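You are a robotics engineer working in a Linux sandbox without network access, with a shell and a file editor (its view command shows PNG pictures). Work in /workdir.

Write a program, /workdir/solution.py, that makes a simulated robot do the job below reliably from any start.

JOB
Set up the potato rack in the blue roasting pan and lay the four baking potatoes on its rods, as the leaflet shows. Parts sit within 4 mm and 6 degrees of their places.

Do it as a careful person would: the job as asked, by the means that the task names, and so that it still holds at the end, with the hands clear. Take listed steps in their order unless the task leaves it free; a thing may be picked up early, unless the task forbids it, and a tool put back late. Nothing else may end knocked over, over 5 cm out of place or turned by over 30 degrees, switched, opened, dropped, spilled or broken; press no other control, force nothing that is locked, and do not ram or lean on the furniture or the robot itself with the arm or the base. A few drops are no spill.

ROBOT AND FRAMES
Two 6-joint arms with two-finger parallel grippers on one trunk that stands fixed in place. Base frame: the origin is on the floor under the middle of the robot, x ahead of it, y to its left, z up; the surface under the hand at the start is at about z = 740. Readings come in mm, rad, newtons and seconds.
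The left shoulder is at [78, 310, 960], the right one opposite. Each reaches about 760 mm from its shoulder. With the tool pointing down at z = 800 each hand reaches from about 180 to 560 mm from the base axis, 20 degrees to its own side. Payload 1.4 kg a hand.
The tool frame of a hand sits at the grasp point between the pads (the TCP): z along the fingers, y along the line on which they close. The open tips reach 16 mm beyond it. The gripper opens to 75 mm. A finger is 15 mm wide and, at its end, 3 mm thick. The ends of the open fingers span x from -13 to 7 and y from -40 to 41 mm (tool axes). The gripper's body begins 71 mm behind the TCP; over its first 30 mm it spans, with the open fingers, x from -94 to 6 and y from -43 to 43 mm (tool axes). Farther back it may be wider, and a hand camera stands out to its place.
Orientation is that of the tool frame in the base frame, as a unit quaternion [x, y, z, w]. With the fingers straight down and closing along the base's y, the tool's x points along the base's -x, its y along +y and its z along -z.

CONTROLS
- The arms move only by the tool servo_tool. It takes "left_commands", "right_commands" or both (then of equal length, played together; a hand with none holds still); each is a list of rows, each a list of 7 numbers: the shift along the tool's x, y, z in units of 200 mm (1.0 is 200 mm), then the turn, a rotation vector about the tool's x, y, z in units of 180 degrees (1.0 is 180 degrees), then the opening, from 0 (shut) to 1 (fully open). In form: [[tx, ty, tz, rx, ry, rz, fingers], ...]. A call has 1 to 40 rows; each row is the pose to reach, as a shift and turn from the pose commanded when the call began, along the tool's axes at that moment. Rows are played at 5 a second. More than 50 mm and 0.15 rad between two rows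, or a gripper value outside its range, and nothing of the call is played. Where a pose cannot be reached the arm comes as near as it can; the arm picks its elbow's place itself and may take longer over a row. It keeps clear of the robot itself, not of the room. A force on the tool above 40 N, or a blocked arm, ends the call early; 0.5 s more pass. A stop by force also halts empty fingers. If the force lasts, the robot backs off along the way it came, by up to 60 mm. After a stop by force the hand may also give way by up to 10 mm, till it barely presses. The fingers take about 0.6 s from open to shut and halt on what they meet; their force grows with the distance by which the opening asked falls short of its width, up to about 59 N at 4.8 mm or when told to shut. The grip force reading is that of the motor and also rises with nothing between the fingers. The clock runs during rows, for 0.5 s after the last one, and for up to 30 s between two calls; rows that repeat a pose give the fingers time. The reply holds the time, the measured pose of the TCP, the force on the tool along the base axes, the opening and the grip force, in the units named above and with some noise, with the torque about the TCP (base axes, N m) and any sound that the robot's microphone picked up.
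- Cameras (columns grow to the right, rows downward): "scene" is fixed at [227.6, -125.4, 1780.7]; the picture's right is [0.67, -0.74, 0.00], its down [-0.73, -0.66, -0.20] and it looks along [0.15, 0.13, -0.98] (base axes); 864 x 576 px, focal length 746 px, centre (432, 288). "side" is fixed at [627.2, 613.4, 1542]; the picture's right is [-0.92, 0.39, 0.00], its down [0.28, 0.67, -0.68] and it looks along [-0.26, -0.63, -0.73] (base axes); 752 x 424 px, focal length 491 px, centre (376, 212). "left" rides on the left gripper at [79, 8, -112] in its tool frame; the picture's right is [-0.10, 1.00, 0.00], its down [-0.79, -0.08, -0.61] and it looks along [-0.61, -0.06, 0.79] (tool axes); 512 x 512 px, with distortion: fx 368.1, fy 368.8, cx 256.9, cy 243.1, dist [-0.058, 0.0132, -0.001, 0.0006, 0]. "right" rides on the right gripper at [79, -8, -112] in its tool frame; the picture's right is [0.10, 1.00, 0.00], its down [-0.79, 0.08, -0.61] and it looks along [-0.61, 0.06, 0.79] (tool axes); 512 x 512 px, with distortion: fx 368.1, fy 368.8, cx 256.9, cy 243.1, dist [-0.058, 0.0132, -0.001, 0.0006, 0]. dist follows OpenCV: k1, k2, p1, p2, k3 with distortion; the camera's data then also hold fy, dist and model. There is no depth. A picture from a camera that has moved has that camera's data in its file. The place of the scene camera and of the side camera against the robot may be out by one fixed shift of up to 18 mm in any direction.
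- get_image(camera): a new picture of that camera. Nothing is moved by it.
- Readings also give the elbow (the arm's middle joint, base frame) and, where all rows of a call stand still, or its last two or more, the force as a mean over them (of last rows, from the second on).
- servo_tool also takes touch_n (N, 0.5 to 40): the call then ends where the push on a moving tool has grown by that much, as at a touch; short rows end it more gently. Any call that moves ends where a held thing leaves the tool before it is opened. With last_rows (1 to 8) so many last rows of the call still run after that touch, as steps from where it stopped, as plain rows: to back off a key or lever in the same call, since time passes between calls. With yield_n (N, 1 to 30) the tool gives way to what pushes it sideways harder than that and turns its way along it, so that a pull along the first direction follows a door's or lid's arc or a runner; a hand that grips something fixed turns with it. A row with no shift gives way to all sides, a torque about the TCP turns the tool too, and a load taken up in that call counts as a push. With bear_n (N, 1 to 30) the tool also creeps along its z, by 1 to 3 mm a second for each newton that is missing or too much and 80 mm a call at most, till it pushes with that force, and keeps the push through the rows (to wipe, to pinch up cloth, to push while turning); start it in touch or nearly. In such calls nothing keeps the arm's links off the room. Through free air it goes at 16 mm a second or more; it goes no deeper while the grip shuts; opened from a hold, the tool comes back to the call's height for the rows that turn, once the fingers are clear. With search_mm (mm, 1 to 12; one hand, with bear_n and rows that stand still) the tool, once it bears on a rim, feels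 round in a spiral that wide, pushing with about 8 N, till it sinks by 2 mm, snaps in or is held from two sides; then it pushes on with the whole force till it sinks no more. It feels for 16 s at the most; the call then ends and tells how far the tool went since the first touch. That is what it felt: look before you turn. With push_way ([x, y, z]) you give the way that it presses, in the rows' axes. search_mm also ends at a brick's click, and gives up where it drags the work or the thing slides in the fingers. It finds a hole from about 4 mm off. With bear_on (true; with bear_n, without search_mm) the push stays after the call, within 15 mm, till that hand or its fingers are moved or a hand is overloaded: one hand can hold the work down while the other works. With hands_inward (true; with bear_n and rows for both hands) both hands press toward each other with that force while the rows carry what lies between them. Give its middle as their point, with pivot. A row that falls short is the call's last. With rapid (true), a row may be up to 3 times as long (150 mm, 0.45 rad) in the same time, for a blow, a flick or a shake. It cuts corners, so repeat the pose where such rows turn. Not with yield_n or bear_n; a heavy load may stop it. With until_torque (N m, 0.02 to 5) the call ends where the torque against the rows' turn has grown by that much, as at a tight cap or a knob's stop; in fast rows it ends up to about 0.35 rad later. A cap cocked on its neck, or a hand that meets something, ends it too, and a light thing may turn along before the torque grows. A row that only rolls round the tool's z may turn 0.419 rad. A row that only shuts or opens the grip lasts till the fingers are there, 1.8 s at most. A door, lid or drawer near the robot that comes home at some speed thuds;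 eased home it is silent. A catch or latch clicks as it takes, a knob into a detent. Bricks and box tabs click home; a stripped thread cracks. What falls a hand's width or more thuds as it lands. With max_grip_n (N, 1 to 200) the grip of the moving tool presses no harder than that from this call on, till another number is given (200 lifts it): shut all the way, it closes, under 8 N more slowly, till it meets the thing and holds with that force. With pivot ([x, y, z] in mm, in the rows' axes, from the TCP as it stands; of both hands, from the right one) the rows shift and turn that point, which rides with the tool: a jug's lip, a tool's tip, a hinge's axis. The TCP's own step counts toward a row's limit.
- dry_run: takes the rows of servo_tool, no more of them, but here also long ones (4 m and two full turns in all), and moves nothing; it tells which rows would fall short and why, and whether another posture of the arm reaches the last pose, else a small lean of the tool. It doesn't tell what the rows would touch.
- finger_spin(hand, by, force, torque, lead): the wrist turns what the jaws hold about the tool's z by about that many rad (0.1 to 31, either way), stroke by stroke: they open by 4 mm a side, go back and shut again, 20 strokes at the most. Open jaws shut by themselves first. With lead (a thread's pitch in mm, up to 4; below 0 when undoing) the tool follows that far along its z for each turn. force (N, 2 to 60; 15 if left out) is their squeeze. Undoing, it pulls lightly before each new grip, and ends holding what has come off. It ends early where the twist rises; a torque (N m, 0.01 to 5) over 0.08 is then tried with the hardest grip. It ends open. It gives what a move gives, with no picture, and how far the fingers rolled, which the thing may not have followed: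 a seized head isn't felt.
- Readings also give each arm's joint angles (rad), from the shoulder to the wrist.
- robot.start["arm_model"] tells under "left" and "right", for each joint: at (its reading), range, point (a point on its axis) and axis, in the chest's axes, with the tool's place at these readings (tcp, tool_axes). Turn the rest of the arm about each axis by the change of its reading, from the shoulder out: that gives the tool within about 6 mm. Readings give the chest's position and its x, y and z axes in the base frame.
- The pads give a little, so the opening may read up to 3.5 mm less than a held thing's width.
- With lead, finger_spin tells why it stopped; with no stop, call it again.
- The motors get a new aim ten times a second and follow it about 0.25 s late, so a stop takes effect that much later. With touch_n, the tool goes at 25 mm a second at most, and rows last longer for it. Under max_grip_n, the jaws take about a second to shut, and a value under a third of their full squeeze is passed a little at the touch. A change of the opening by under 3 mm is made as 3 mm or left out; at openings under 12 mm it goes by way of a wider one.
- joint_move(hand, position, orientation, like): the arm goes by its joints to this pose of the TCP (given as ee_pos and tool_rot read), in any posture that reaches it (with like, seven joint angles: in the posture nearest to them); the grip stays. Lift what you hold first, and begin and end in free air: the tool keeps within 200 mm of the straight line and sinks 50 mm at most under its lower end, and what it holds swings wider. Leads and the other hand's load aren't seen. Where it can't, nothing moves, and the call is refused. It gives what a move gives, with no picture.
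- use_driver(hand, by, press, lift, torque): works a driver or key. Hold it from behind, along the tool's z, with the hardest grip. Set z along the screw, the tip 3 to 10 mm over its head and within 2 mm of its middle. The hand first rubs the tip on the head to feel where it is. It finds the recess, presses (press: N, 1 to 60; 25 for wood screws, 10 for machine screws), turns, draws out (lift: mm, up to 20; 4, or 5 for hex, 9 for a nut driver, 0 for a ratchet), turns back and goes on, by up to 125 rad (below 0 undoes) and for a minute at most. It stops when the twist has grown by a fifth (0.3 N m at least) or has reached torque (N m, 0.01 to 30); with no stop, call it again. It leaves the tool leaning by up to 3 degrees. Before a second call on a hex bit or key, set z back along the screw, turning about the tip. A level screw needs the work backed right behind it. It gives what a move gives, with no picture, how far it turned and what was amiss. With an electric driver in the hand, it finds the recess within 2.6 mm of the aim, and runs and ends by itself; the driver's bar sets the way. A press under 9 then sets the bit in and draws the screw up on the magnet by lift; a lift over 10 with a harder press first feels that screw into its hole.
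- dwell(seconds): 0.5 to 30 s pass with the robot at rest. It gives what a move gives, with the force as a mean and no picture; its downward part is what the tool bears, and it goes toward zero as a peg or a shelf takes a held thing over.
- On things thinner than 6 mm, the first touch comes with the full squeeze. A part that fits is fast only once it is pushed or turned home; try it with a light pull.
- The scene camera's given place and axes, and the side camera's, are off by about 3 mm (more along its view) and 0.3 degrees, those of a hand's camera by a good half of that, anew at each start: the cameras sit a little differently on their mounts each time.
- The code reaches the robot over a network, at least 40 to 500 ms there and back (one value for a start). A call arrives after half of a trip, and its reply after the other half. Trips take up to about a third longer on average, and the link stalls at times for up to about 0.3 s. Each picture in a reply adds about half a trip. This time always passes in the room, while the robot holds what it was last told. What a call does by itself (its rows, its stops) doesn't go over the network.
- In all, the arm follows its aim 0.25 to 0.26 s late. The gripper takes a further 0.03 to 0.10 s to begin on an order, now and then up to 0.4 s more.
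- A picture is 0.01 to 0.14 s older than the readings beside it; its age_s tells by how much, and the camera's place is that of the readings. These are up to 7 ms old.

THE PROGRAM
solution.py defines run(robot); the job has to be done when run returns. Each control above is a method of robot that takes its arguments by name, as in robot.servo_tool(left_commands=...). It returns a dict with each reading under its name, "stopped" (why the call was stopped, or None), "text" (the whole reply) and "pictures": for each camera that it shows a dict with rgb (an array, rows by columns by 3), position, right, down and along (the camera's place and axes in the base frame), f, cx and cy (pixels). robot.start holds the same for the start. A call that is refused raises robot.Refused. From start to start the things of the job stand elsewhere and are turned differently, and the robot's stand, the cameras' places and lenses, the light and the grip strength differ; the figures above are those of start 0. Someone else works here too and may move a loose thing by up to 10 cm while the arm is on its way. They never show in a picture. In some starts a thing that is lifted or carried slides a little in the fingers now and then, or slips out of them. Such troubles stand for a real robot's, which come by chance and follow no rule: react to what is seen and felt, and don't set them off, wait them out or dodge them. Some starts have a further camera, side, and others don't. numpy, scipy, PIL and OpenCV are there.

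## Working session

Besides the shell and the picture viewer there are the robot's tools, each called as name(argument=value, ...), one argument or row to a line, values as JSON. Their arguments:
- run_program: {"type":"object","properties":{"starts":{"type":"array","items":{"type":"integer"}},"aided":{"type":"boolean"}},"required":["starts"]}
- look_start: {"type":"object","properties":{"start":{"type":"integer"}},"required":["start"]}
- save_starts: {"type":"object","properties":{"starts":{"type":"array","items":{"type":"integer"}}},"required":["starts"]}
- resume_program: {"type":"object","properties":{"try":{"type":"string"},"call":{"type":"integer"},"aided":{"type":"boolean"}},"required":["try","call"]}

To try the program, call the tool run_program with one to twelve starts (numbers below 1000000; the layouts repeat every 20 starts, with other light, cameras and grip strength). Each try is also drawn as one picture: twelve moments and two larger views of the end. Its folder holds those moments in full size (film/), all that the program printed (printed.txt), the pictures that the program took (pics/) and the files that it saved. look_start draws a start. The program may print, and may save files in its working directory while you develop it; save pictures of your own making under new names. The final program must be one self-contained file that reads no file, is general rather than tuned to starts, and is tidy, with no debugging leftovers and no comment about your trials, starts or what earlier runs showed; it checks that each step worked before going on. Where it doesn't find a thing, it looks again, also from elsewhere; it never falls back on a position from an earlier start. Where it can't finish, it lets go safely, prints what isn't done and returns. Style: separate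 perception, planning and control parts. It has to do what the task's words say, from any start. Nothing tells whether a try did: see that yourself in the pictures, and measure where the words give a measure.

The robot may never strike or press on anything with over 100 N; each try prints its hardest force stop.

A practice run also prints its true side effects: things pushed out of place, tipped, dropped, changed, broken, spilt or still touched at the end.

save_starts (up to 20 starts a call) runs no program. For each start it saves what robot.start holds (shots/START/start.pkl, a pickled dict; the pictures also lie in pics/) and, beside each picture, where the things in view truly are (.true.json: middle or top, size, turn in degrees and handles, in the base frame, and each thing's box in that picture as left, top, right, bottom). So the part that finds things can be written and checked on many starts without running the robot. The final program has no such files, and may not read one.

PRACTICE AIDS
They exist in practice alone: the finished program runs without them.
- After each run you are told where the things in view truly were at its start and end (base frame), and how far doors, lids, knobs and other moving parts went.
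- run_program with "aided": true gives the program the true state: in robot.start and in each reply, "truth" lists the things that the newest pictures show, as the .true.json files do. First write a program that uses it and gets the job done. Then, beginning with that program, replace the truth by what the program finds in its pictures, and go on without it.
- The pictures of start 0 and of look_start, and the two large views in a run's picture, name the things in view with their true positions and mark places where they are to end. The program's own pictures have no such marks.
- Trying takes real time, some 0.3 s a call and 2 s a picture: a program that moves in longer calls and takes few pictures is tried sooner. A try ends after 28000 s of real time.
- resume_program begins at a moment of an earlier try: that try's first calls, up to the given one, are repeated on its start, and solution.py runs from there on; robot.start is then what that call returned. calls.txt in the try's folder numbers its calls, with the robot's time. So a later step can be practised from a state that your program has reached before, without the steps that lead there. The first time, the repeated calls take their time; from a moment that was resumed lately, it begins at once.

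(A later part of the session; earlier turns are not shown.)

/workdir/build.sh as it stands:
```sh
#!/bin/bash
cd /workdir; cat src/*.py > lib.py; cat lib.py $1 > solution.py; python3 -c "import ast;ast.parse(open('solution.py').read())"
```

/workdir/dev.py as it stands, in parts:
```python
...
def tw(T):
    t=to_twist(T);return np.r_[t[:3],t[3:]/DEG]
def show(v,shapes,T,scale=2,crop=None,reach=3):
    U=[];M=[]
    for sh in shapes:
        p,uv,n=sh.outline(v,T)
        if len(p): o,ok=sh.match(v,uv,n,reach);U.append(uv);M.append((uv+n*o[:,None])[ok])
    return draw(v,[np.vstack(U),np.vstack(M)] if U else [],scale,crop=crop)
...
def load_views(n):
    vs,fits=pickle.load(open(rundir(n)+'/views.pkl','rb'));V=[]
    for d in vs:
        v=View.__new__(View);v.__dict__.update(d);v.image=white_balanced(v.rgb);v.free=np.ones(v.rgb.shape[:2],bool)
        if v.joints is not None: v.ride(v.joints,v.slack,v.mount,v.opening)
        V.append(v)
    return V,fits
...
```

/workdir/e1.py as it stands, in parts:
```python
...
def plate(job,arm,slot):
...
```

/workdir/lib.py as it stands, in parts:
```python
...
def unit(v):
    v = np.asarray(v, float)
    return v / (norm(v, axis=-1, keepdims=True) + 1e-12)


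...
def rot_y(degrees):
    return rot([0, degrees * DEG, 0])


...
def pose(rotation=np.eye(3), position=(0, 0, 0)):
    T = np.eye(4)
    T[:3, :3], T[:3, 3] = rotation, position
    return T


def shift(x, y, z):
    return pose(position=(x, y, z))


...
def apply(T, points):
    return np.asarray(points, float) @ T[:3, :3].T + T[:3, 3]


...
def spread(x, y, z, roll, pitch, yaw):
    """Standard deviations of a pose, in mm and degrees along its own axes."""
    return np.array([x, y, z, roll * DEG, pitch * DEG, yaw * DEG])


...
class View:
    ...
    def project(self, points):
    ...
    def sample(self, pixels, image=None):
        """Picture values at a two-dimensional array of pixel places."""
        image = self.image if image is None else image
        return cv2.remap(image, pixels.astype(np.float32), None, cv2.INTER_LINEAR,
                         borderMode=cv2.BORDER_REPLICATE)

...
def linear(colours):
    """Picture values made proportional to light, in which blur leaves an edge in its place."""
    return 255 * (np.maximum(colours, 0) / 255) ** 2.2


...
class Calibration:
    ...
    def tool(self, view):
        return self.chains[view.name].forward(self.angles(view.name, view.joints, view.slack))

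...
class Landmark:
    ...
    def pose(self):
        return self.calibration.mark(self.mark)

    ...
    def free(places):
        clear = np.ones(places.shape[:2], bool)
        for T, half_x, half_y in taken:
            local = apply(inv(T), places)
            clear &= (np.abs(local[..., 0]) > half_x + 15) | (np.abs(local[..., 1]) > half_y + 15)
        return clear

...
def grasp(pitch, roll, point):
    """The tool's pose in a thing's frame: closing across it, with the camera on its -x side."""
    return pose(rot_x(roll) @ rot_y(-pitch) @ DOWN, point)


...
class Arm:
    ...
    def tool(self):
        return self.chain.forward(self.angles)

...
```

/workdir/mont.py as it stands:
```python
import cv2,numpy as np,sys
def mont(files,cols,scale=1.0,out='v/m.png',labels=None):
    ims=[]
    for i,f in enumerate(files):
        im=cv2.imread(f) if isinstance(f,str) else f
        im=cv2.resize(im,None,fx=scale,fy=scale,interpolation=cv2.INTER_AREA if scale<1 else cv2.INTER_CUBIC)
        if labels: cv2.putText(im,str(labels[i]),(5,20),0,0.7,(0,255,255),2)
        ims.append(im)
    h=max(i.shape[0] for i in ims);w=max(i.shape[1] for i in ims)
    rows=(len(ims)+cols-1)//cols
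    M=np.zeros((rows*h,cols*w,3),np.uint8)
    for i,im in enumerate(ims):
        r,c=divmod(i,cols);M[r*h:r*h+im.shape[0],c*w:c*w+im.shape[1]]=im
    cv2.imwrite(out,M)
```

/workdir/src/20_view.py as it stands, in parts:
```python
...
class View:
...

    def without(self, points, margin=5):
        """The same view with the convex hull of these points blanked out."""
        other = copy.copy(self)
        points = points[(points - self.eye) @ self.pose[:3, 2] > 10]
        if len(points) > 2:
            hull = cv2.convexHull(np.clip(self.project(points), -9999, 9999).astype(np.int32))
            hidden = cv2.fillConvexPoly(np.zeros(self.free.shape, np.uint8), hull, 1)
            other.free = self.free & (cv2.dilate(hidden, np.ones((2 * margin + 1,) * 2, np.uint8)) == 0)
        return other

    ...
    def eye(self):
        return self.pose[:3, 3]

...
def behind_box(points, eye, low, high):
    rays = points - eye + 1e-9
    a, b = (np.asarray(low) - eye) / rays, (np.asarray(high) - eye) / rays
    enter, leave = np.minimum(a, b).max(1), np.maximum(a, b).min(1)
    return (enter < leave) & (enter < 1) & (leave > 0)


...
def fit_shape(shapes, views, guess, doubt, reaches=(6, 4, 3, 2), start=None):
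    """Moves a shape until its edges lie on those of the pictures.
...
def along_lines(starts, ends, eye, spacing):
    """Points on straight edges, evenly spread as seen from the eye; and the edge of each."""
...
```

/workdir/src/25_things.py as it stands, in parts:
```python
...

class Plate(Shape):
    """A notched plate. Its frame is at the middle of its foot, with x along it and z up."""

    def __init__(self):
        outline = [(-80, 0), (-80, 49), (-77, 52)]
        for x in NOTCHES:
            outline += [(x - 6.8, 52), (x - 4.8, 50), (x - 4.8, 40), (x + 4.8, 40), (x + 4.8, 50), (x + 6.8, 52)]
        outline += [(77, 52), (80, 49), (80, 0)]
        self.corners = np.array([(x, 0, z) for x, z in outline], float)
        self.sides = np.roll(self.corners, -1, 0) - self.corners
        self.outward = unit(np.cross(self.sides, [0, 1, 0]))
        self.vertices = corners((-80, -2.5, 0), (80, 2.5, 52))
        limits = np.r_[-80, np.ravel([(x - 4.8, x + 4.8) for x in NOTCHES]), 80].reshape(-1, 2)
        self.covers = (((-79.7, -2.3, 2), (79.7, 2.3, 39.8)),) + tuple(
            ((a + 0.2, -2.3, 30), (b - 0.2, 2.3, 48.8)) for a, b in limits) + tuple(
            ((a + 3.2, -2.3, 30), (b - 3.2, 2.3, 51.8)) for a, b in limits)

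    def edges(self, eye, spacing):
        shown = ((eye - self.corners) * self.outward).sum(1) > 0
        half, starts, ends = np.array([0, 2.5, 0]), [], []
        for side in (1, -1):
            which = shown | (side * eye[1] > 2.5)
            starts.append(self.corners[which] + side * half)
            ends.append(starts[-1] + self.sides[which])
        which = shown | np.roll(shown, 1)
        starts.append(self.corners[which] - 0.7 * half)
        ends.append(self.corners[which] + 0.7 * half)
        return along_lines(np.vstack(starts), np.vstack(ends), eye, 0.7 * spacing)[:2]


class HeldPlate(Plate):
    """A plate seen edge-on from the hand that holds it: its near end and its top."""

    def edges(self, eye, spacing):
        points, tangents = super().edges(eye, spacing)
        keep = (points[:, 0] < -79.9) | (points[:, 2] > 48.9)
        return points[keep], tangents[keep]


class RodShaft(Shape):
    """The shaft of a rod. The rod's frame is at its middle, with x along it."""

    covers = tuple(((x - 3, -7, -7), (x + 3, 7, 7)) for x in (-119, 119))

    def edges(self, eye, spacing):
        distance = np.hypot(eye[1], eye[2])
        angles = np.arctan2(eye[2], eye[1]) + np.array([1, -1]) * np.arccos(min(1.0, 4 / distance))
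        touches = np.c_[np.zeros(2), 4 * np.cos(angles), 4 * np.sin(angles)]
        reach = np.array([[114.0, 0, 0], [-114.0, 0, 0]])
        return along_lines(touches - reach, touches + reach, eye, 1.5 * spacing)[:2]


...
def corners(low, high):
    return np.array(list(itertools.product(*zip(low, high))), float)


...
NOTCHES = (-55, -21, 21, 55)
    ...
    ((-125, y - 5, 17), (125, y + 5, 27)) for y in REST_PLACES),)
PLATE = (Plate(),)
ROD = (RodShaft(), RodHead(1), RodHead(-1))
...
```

View /workdir/v/a.png

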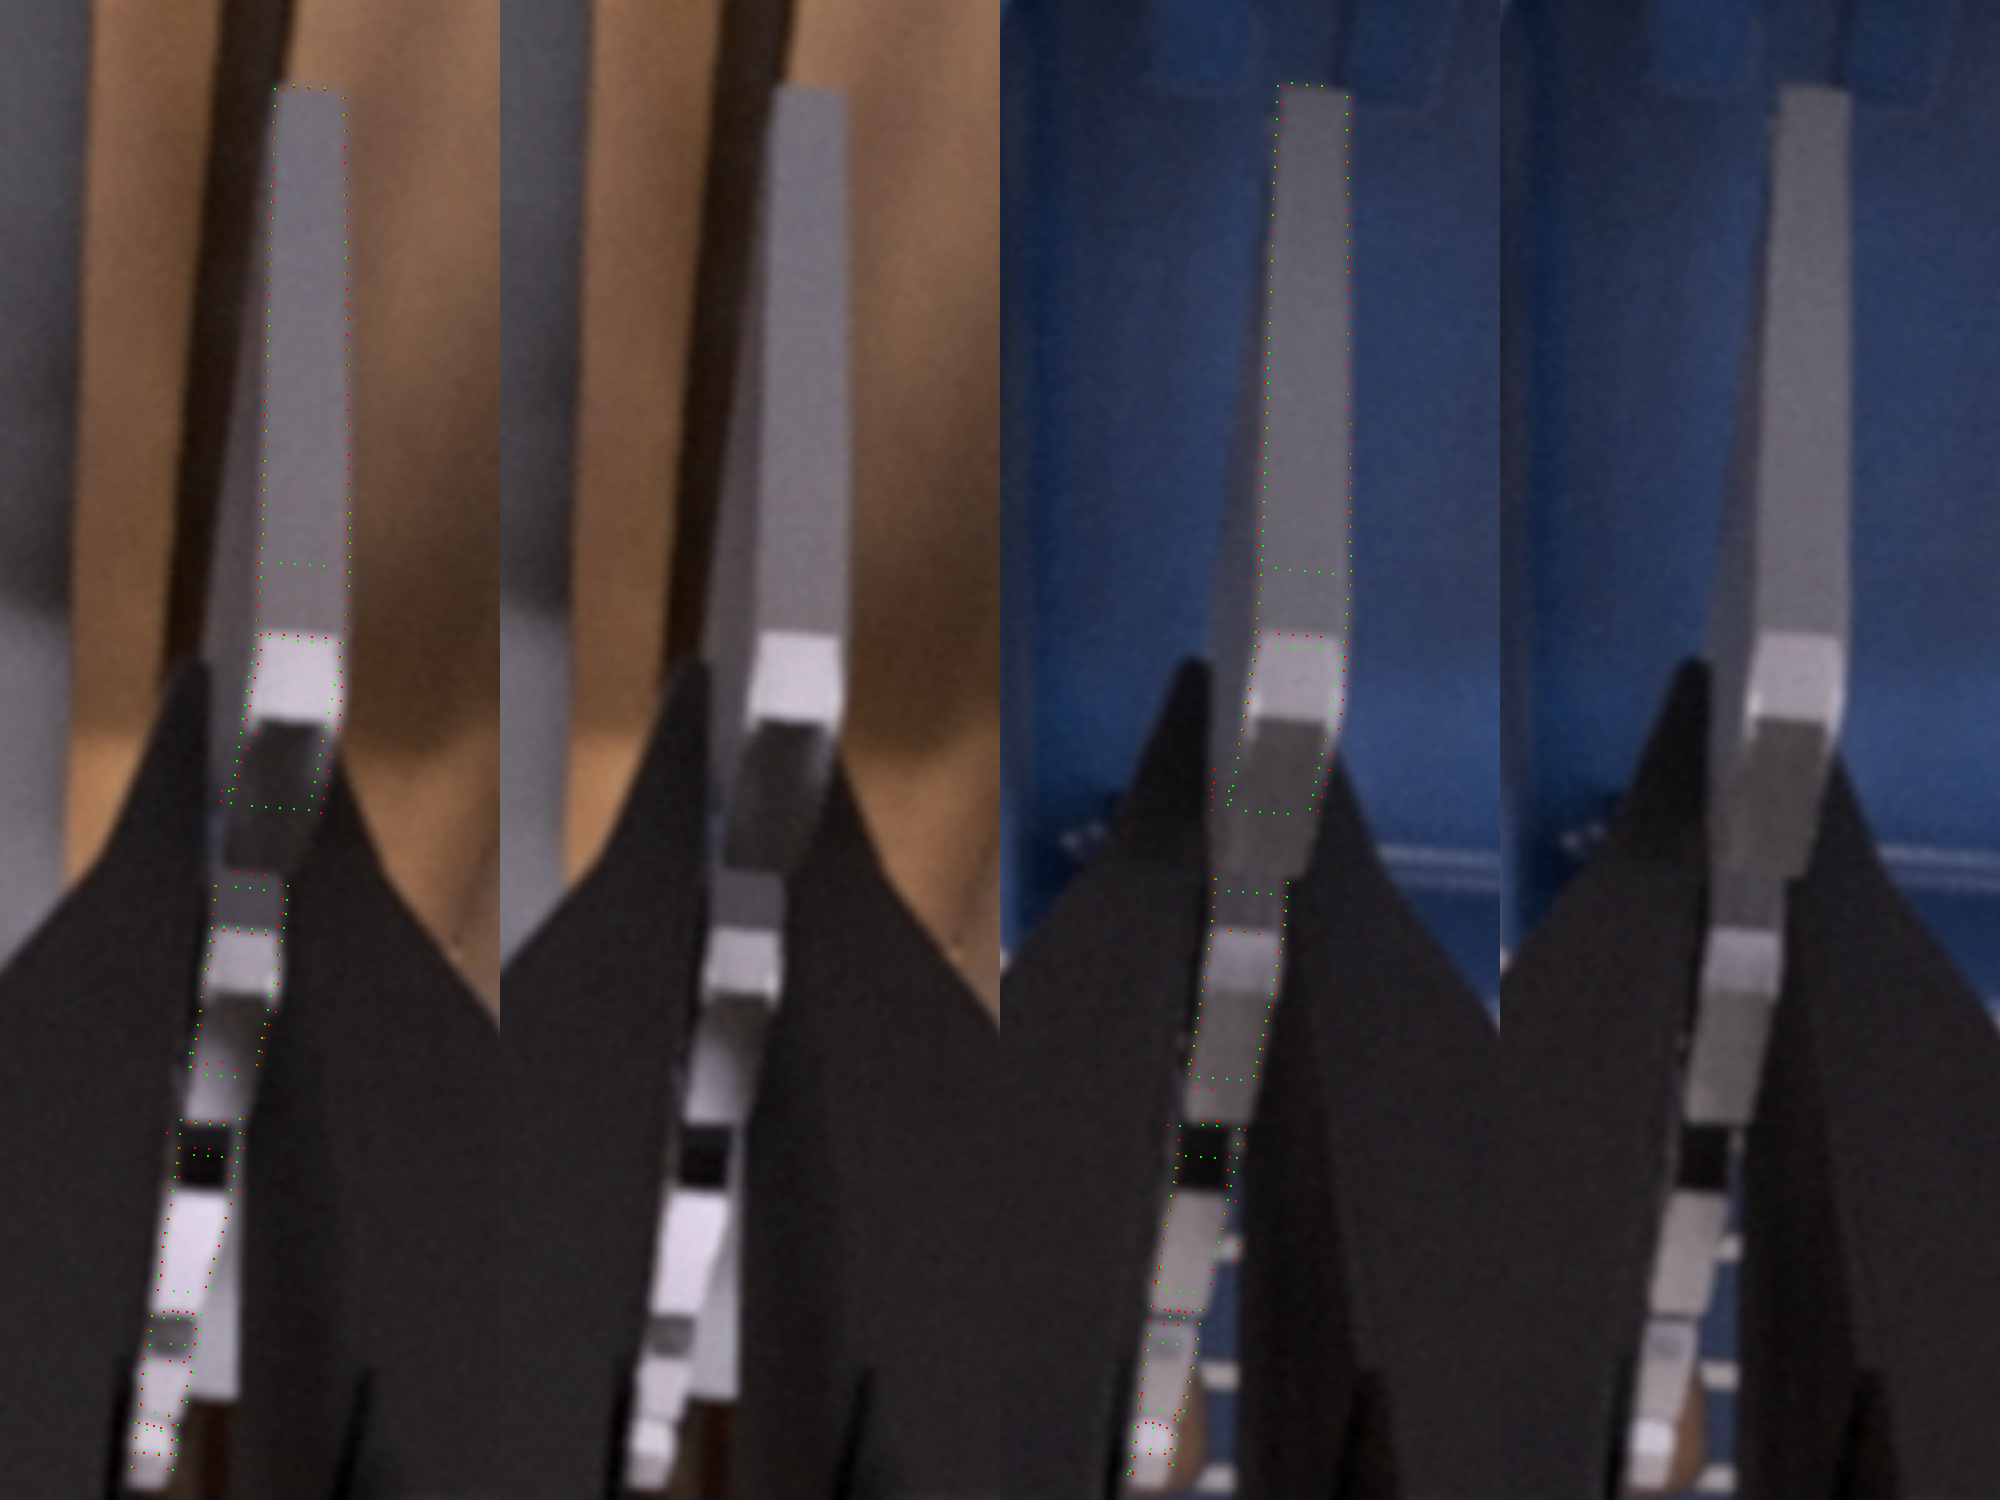

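```bash
cd /workdir && cat > t2.py <<'E'
from dev import *
from scipy.optimize import least_squares
V,F=load_views(10)
G=grasp(20,0,(-38,0,36));ims=[]
v=V[7];tool=v.pose@inv(v.mount);T0=tool@inv(G)
pts=np.array([(-80,0),(-80,49),(-77,52),(-61.8,52),(-50.2,50),(-48.2,52),(-27.8,52),(-16.2,50),(14.2,52),(25.8,50),(27.8,52),(48.2,52),(80,49)],float)
P=np.c_[pts[:,0],0*pts[:,0],pts[:,1]]
px=v.project(apply(T0,P));print(px[:,1])
rows=np.arange(65,360,.25);cols=np.interp(rows,px[:,1],px[:,0])
prof=np.mean([v.sample(np.stack([cols+d,rows],-1)[None])[0].mean(1) for d in (-2,-1,0,1,2)],0)
g=np.abs(np.gradient(gaussian_filter1d(linear(prof),2)));gg=np.abs(np.gradient(gaussian_filter1d(prof,2)))
from scipy.signal import find_peaks
k=find_peaks(gg,height=.6)[0];print([(float(rows[i-4+g[i-4:i+5].argmax()]),round(float(gg[i]),1)) for i in k])
E
python3 t2.py
```

```text
[ 66.38 175.63 192.01 225.14 240.42 248.84 276.96 285.48 317.1  321.58 326.75 339.14 349.91]
[(186.5, 6.5), (202.75, 12.2), (234.25, 2.9), (246.0, 7.3), (257.25, 8.3), (270.0, 2.2), (279.25, 1.3), (283.75, 9.9), (289.0, 1.0), (298.5, 14.3), (321.75, 10.7), (325.5, 0.8), (331.5, 8.5), (341.5, 1.8), (344.5, 3.2), (349.75, 4.8), (356.5, 9.6)]
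```

```bash
cd /workdir && cat >> t2.py <<'E'
obs=np.array([77.6,186.5,202.75,234.25,246,257.25,283.75,289,298.5,321.75,331.5,344.5,349.75,356.5])
def model(p):
    w,c,h=p[3:6]
    pts=np.array([(-80,0),(-80,52-h),(-80+c,52),(-55-w-c,52),(-55+w,52-h),(-55+w+c,52),(-21-w-c,52),(-21+w,52-h),(-21+w+c,52),(21-w-c,52),(21+w+c,52),(55-w-c,52),(55+w+c,52),(80-c,52)],float)
    P=np.c_[pts[:,0],0*pts[:,0],pts[:,1]]
    return v.project(apply(T0@shift(p[0],0,p[1])@pose(rot_y(p[2])),P))[:,1]
r=least_squares(lambda p:model(p)-obs,[0,0,0,4.8,3,3],loss='soft_l1',f_scale=.3);print(r.x,r.fun)
E
python3 t2.py | tail -1
```

```text
[3.34 1.22 0.02 4.55 2.51 3.16] [-0.08  0.81 -0.18  0.11 -0.37  0.35 -0.23 -0.1  -0.05  0.08 -0.08 -1.54  0.31  0.45]
```

```bash
cd /workdir && python3 - <<'E'
s=open('src/25_things.py').read()
a=s.index('class Plate(Shape)');b=s.index('class RodShaft(')
s=s[:a]+'''class Plate(Shape):
    """A notched plate. Its frame is at the middle of its foot, with x along it and z up."""

    def __init__(self):
        outline = [(-80, 0), (-80, 49), (-77.4, 52)]
        for x in NOTCHES:
            outline += [(x - 7.2, 52), (x - 4.6, 49), (x - 4.6, 40), (x + 4.6, 40), (x + 4.6, 49), (x + 7.2, 52)]
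        outline += [(77.4, 52), (80, 49), (80, 0)]
        self.corners = np.array([(x, 0, z) for x, z in outline], float)
        self.sides = np.roll(self.corners, -1, 0) - self.corners
        self.outward = unit(np.cross(self.sides, [0, 1, 0]))
        self.vertices = corners((-80, -2.5, 0), (80, 2.5, 52))
        limits = np.r_[-80, np.ravel([(x - 4.6, x + 4.6) for x in NOTCHES]), 80].reshape(-1, 2)
        self.covers = (((-79.7, -2.3, 0.3), (79.7, 2.3, 39.8)),) + tuple(
            ((a + 0.2, -2.3, 30), (b - 0.2, 2.3, 48.8)) for a, b in limits) + tuple(
            ((a + 2.8, -2.3, 30), (b - 2.8, 2.3, 51.8)) for a, b in limits)

    def edges(self, eye, spacing):
        shown = ((eye - self.corners) * self.outward).sum(1) > 0
        half, starts, ends = np.array([0, 2.5, 0]), [], []
        for side in (1, -1):
            which = shown | (side * eye[1] > 2.5)
            starts.append(self.corners[which] + side * half)
            ends.append(starts[-1] + self.sides[which])
        which = shown | np.roll(shown, 1)
        starts.append(self.corners[which] - 0.7 * half)
        ends.append(self.corners[which] + 0.7 * half)
        return along_lines(np.vstack(starts), np.vstack(ends), eye, 0.7 * spacing)[:2]


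class PlateEdgeOn(Plate):
    """A plate as a hand sees it from in line with it: its near end and its top."""

    def edges(self, eye, spacing):
        points, tangents = super().edges(eye, spacing)
        keep = (points[:, 0] < -79.9) | (points[:, 2] > 48.9)
        return points[keep], tangents[keep]

    def search(self, view, T, pivot, distance, turn):
        """Slides and turns the plate in its own plane till the steps of its top lie on edges."""
        points, tangents = self.edges(apply(inv(T), view.eye), 2e-3)
        points = np.unique(points[np.abs(tangents[:, 1]) > 0.9].round(2) * [1, 0, 1], axis=0)
        points = points[~np.any([behind_box(points, apply(inv(T), view.eye), *box) for box in self.covers], 0)]
        light = cv2.GaussianBlur(np.log(view.image.mean(2) + 20), (0, 0), sigmaX=1.5, sigmaY=0.7)
        strength = np.minimum(np.abs(np.gradient(light, axis=0)), 0.07) * view.free
        steps = np.arange(-distance, distance + 0.1, 0.4)
        moves = np.array([(x, 0, z) for x in steps for z in steps])
        best = (-np.inf, T)
        for angle in np.arange(-turn, turn + 0.1, 0.4):
            turned = shift(*pivot) @ pose(rot_y(angle)) @ shift(*-np.asarray(pivot, float))
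            score = view.sample(view.project(apply(T, apply(turned, points) + moves[:, None])), strength).sum(1)
            score = score * (1 - 0.004 * norm(moves, axis=1) - 0.004 * abs(angle))
            if score.max() > best[0]:
                best = (score.max(), T @ shift(*moves[score.argmax()]) @ turned)
        return best[1]


'''+s[b:]
s=s.replace("PLATE = (Plate(),)","PLATE, PLATE_EDGE_ON = (Plate(),), (PlateEdgeOn(),)")
open('src/25_things.py','w').write(s)
s=open('src/20_view.py').read()
s=s.replace('''    def without(self''','''    def with_hand(self):
        """The same view with the fingers not blanked out, for what lies between them."""
        other = copy.copy(self)
        other.free = self.free.copy()
        other.free[:int(0.7 * self.height)] = True
        return other

    def without(self''')
open('src/20_view.py','w').write(s)
E
./build.sh
cat > t2.py <<'E'
from dev import *
import time
V,F=load_views(10)
G=grasp(20,0,(-38,0,36));ims=[]
for i in (5,7,8,9,10,11,12,13,14):
    v=V[i].with_hand();t=time.time()
    tool=v.pose@inv(v.mount)
    S=PLATE_EDGE_ON[0].search(v,tool@inv(G),(-38,0,36),12,12)
    f=fit_shape(PLATE_EDGE_ON,[v],S,spread(1,1,1,.4,1,.4),(3,2,2));print(i,f.count,round(f.share,2),tw(G@inv(tool)@S),tw(G@inv(tool)@f.pose),round(time.time()-t,2))
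    if i in (5,7,10,14): ims+=[show(v,PLATE_EDGE_ON,f.pose,5,(210,60,310,360))]
mont(ims,4,1,'v/a.png')
E
python3 t2.py
```

```text
5 172 0.72 [ 0.15 -0.    1.74 -0.    0.4  -0.  ] [0.7  0.51 1.32 0.38 0.45 0.18] 0.37
7 212 0.91 [ 3.2  0.   1.2 -0.  -0.  -0. ] [ 3.41  0.21  1.18 -0.02 -0.03 -0.09] 0.44
8 215 0.91 [ 3.2  0.   1.2 -0.  -0.   0. ] [ 3.25  0.37  1.27  0.23 -0.03 -0.09] 0.42
9 215 0.92 [ 3.2  0.   1.2  0.   0.  -0. ] [ 3.3   0.34  1.27  0.21 -0.08 -0.11] 0.4
10 218 0.92 [ 3.2  0.   1.2  0.   0.  -0. ] [ 3.29  0.32  1.25  0.21 -0.06 -0.1 ] 0.39
11 211 0.91 [ 3.2  0.   1.2  0.  -0.  -0. ] [ 3.48  0.33  1.14  0.21  0.02 -0.1 ] 0.38
12 210 0.89 [ 3.2 -0.   1.2  0.   0.   0. ] [ 4.15  0.37  0.94  0.28 -0.1  -0.15] 0.38
13 196 0.84 [ 3.2  0.   1.2 -0.  -0.  -0. ] [ 3.6   0.24  1.13  0.21  0.   -0.15] 0.34
14 191 0.82 [ 3.2  0.   1.2  0.  -0.  -0. ] [ 3.51  0.26  1.07  0.28  0.08 -0.13] 0.35
```

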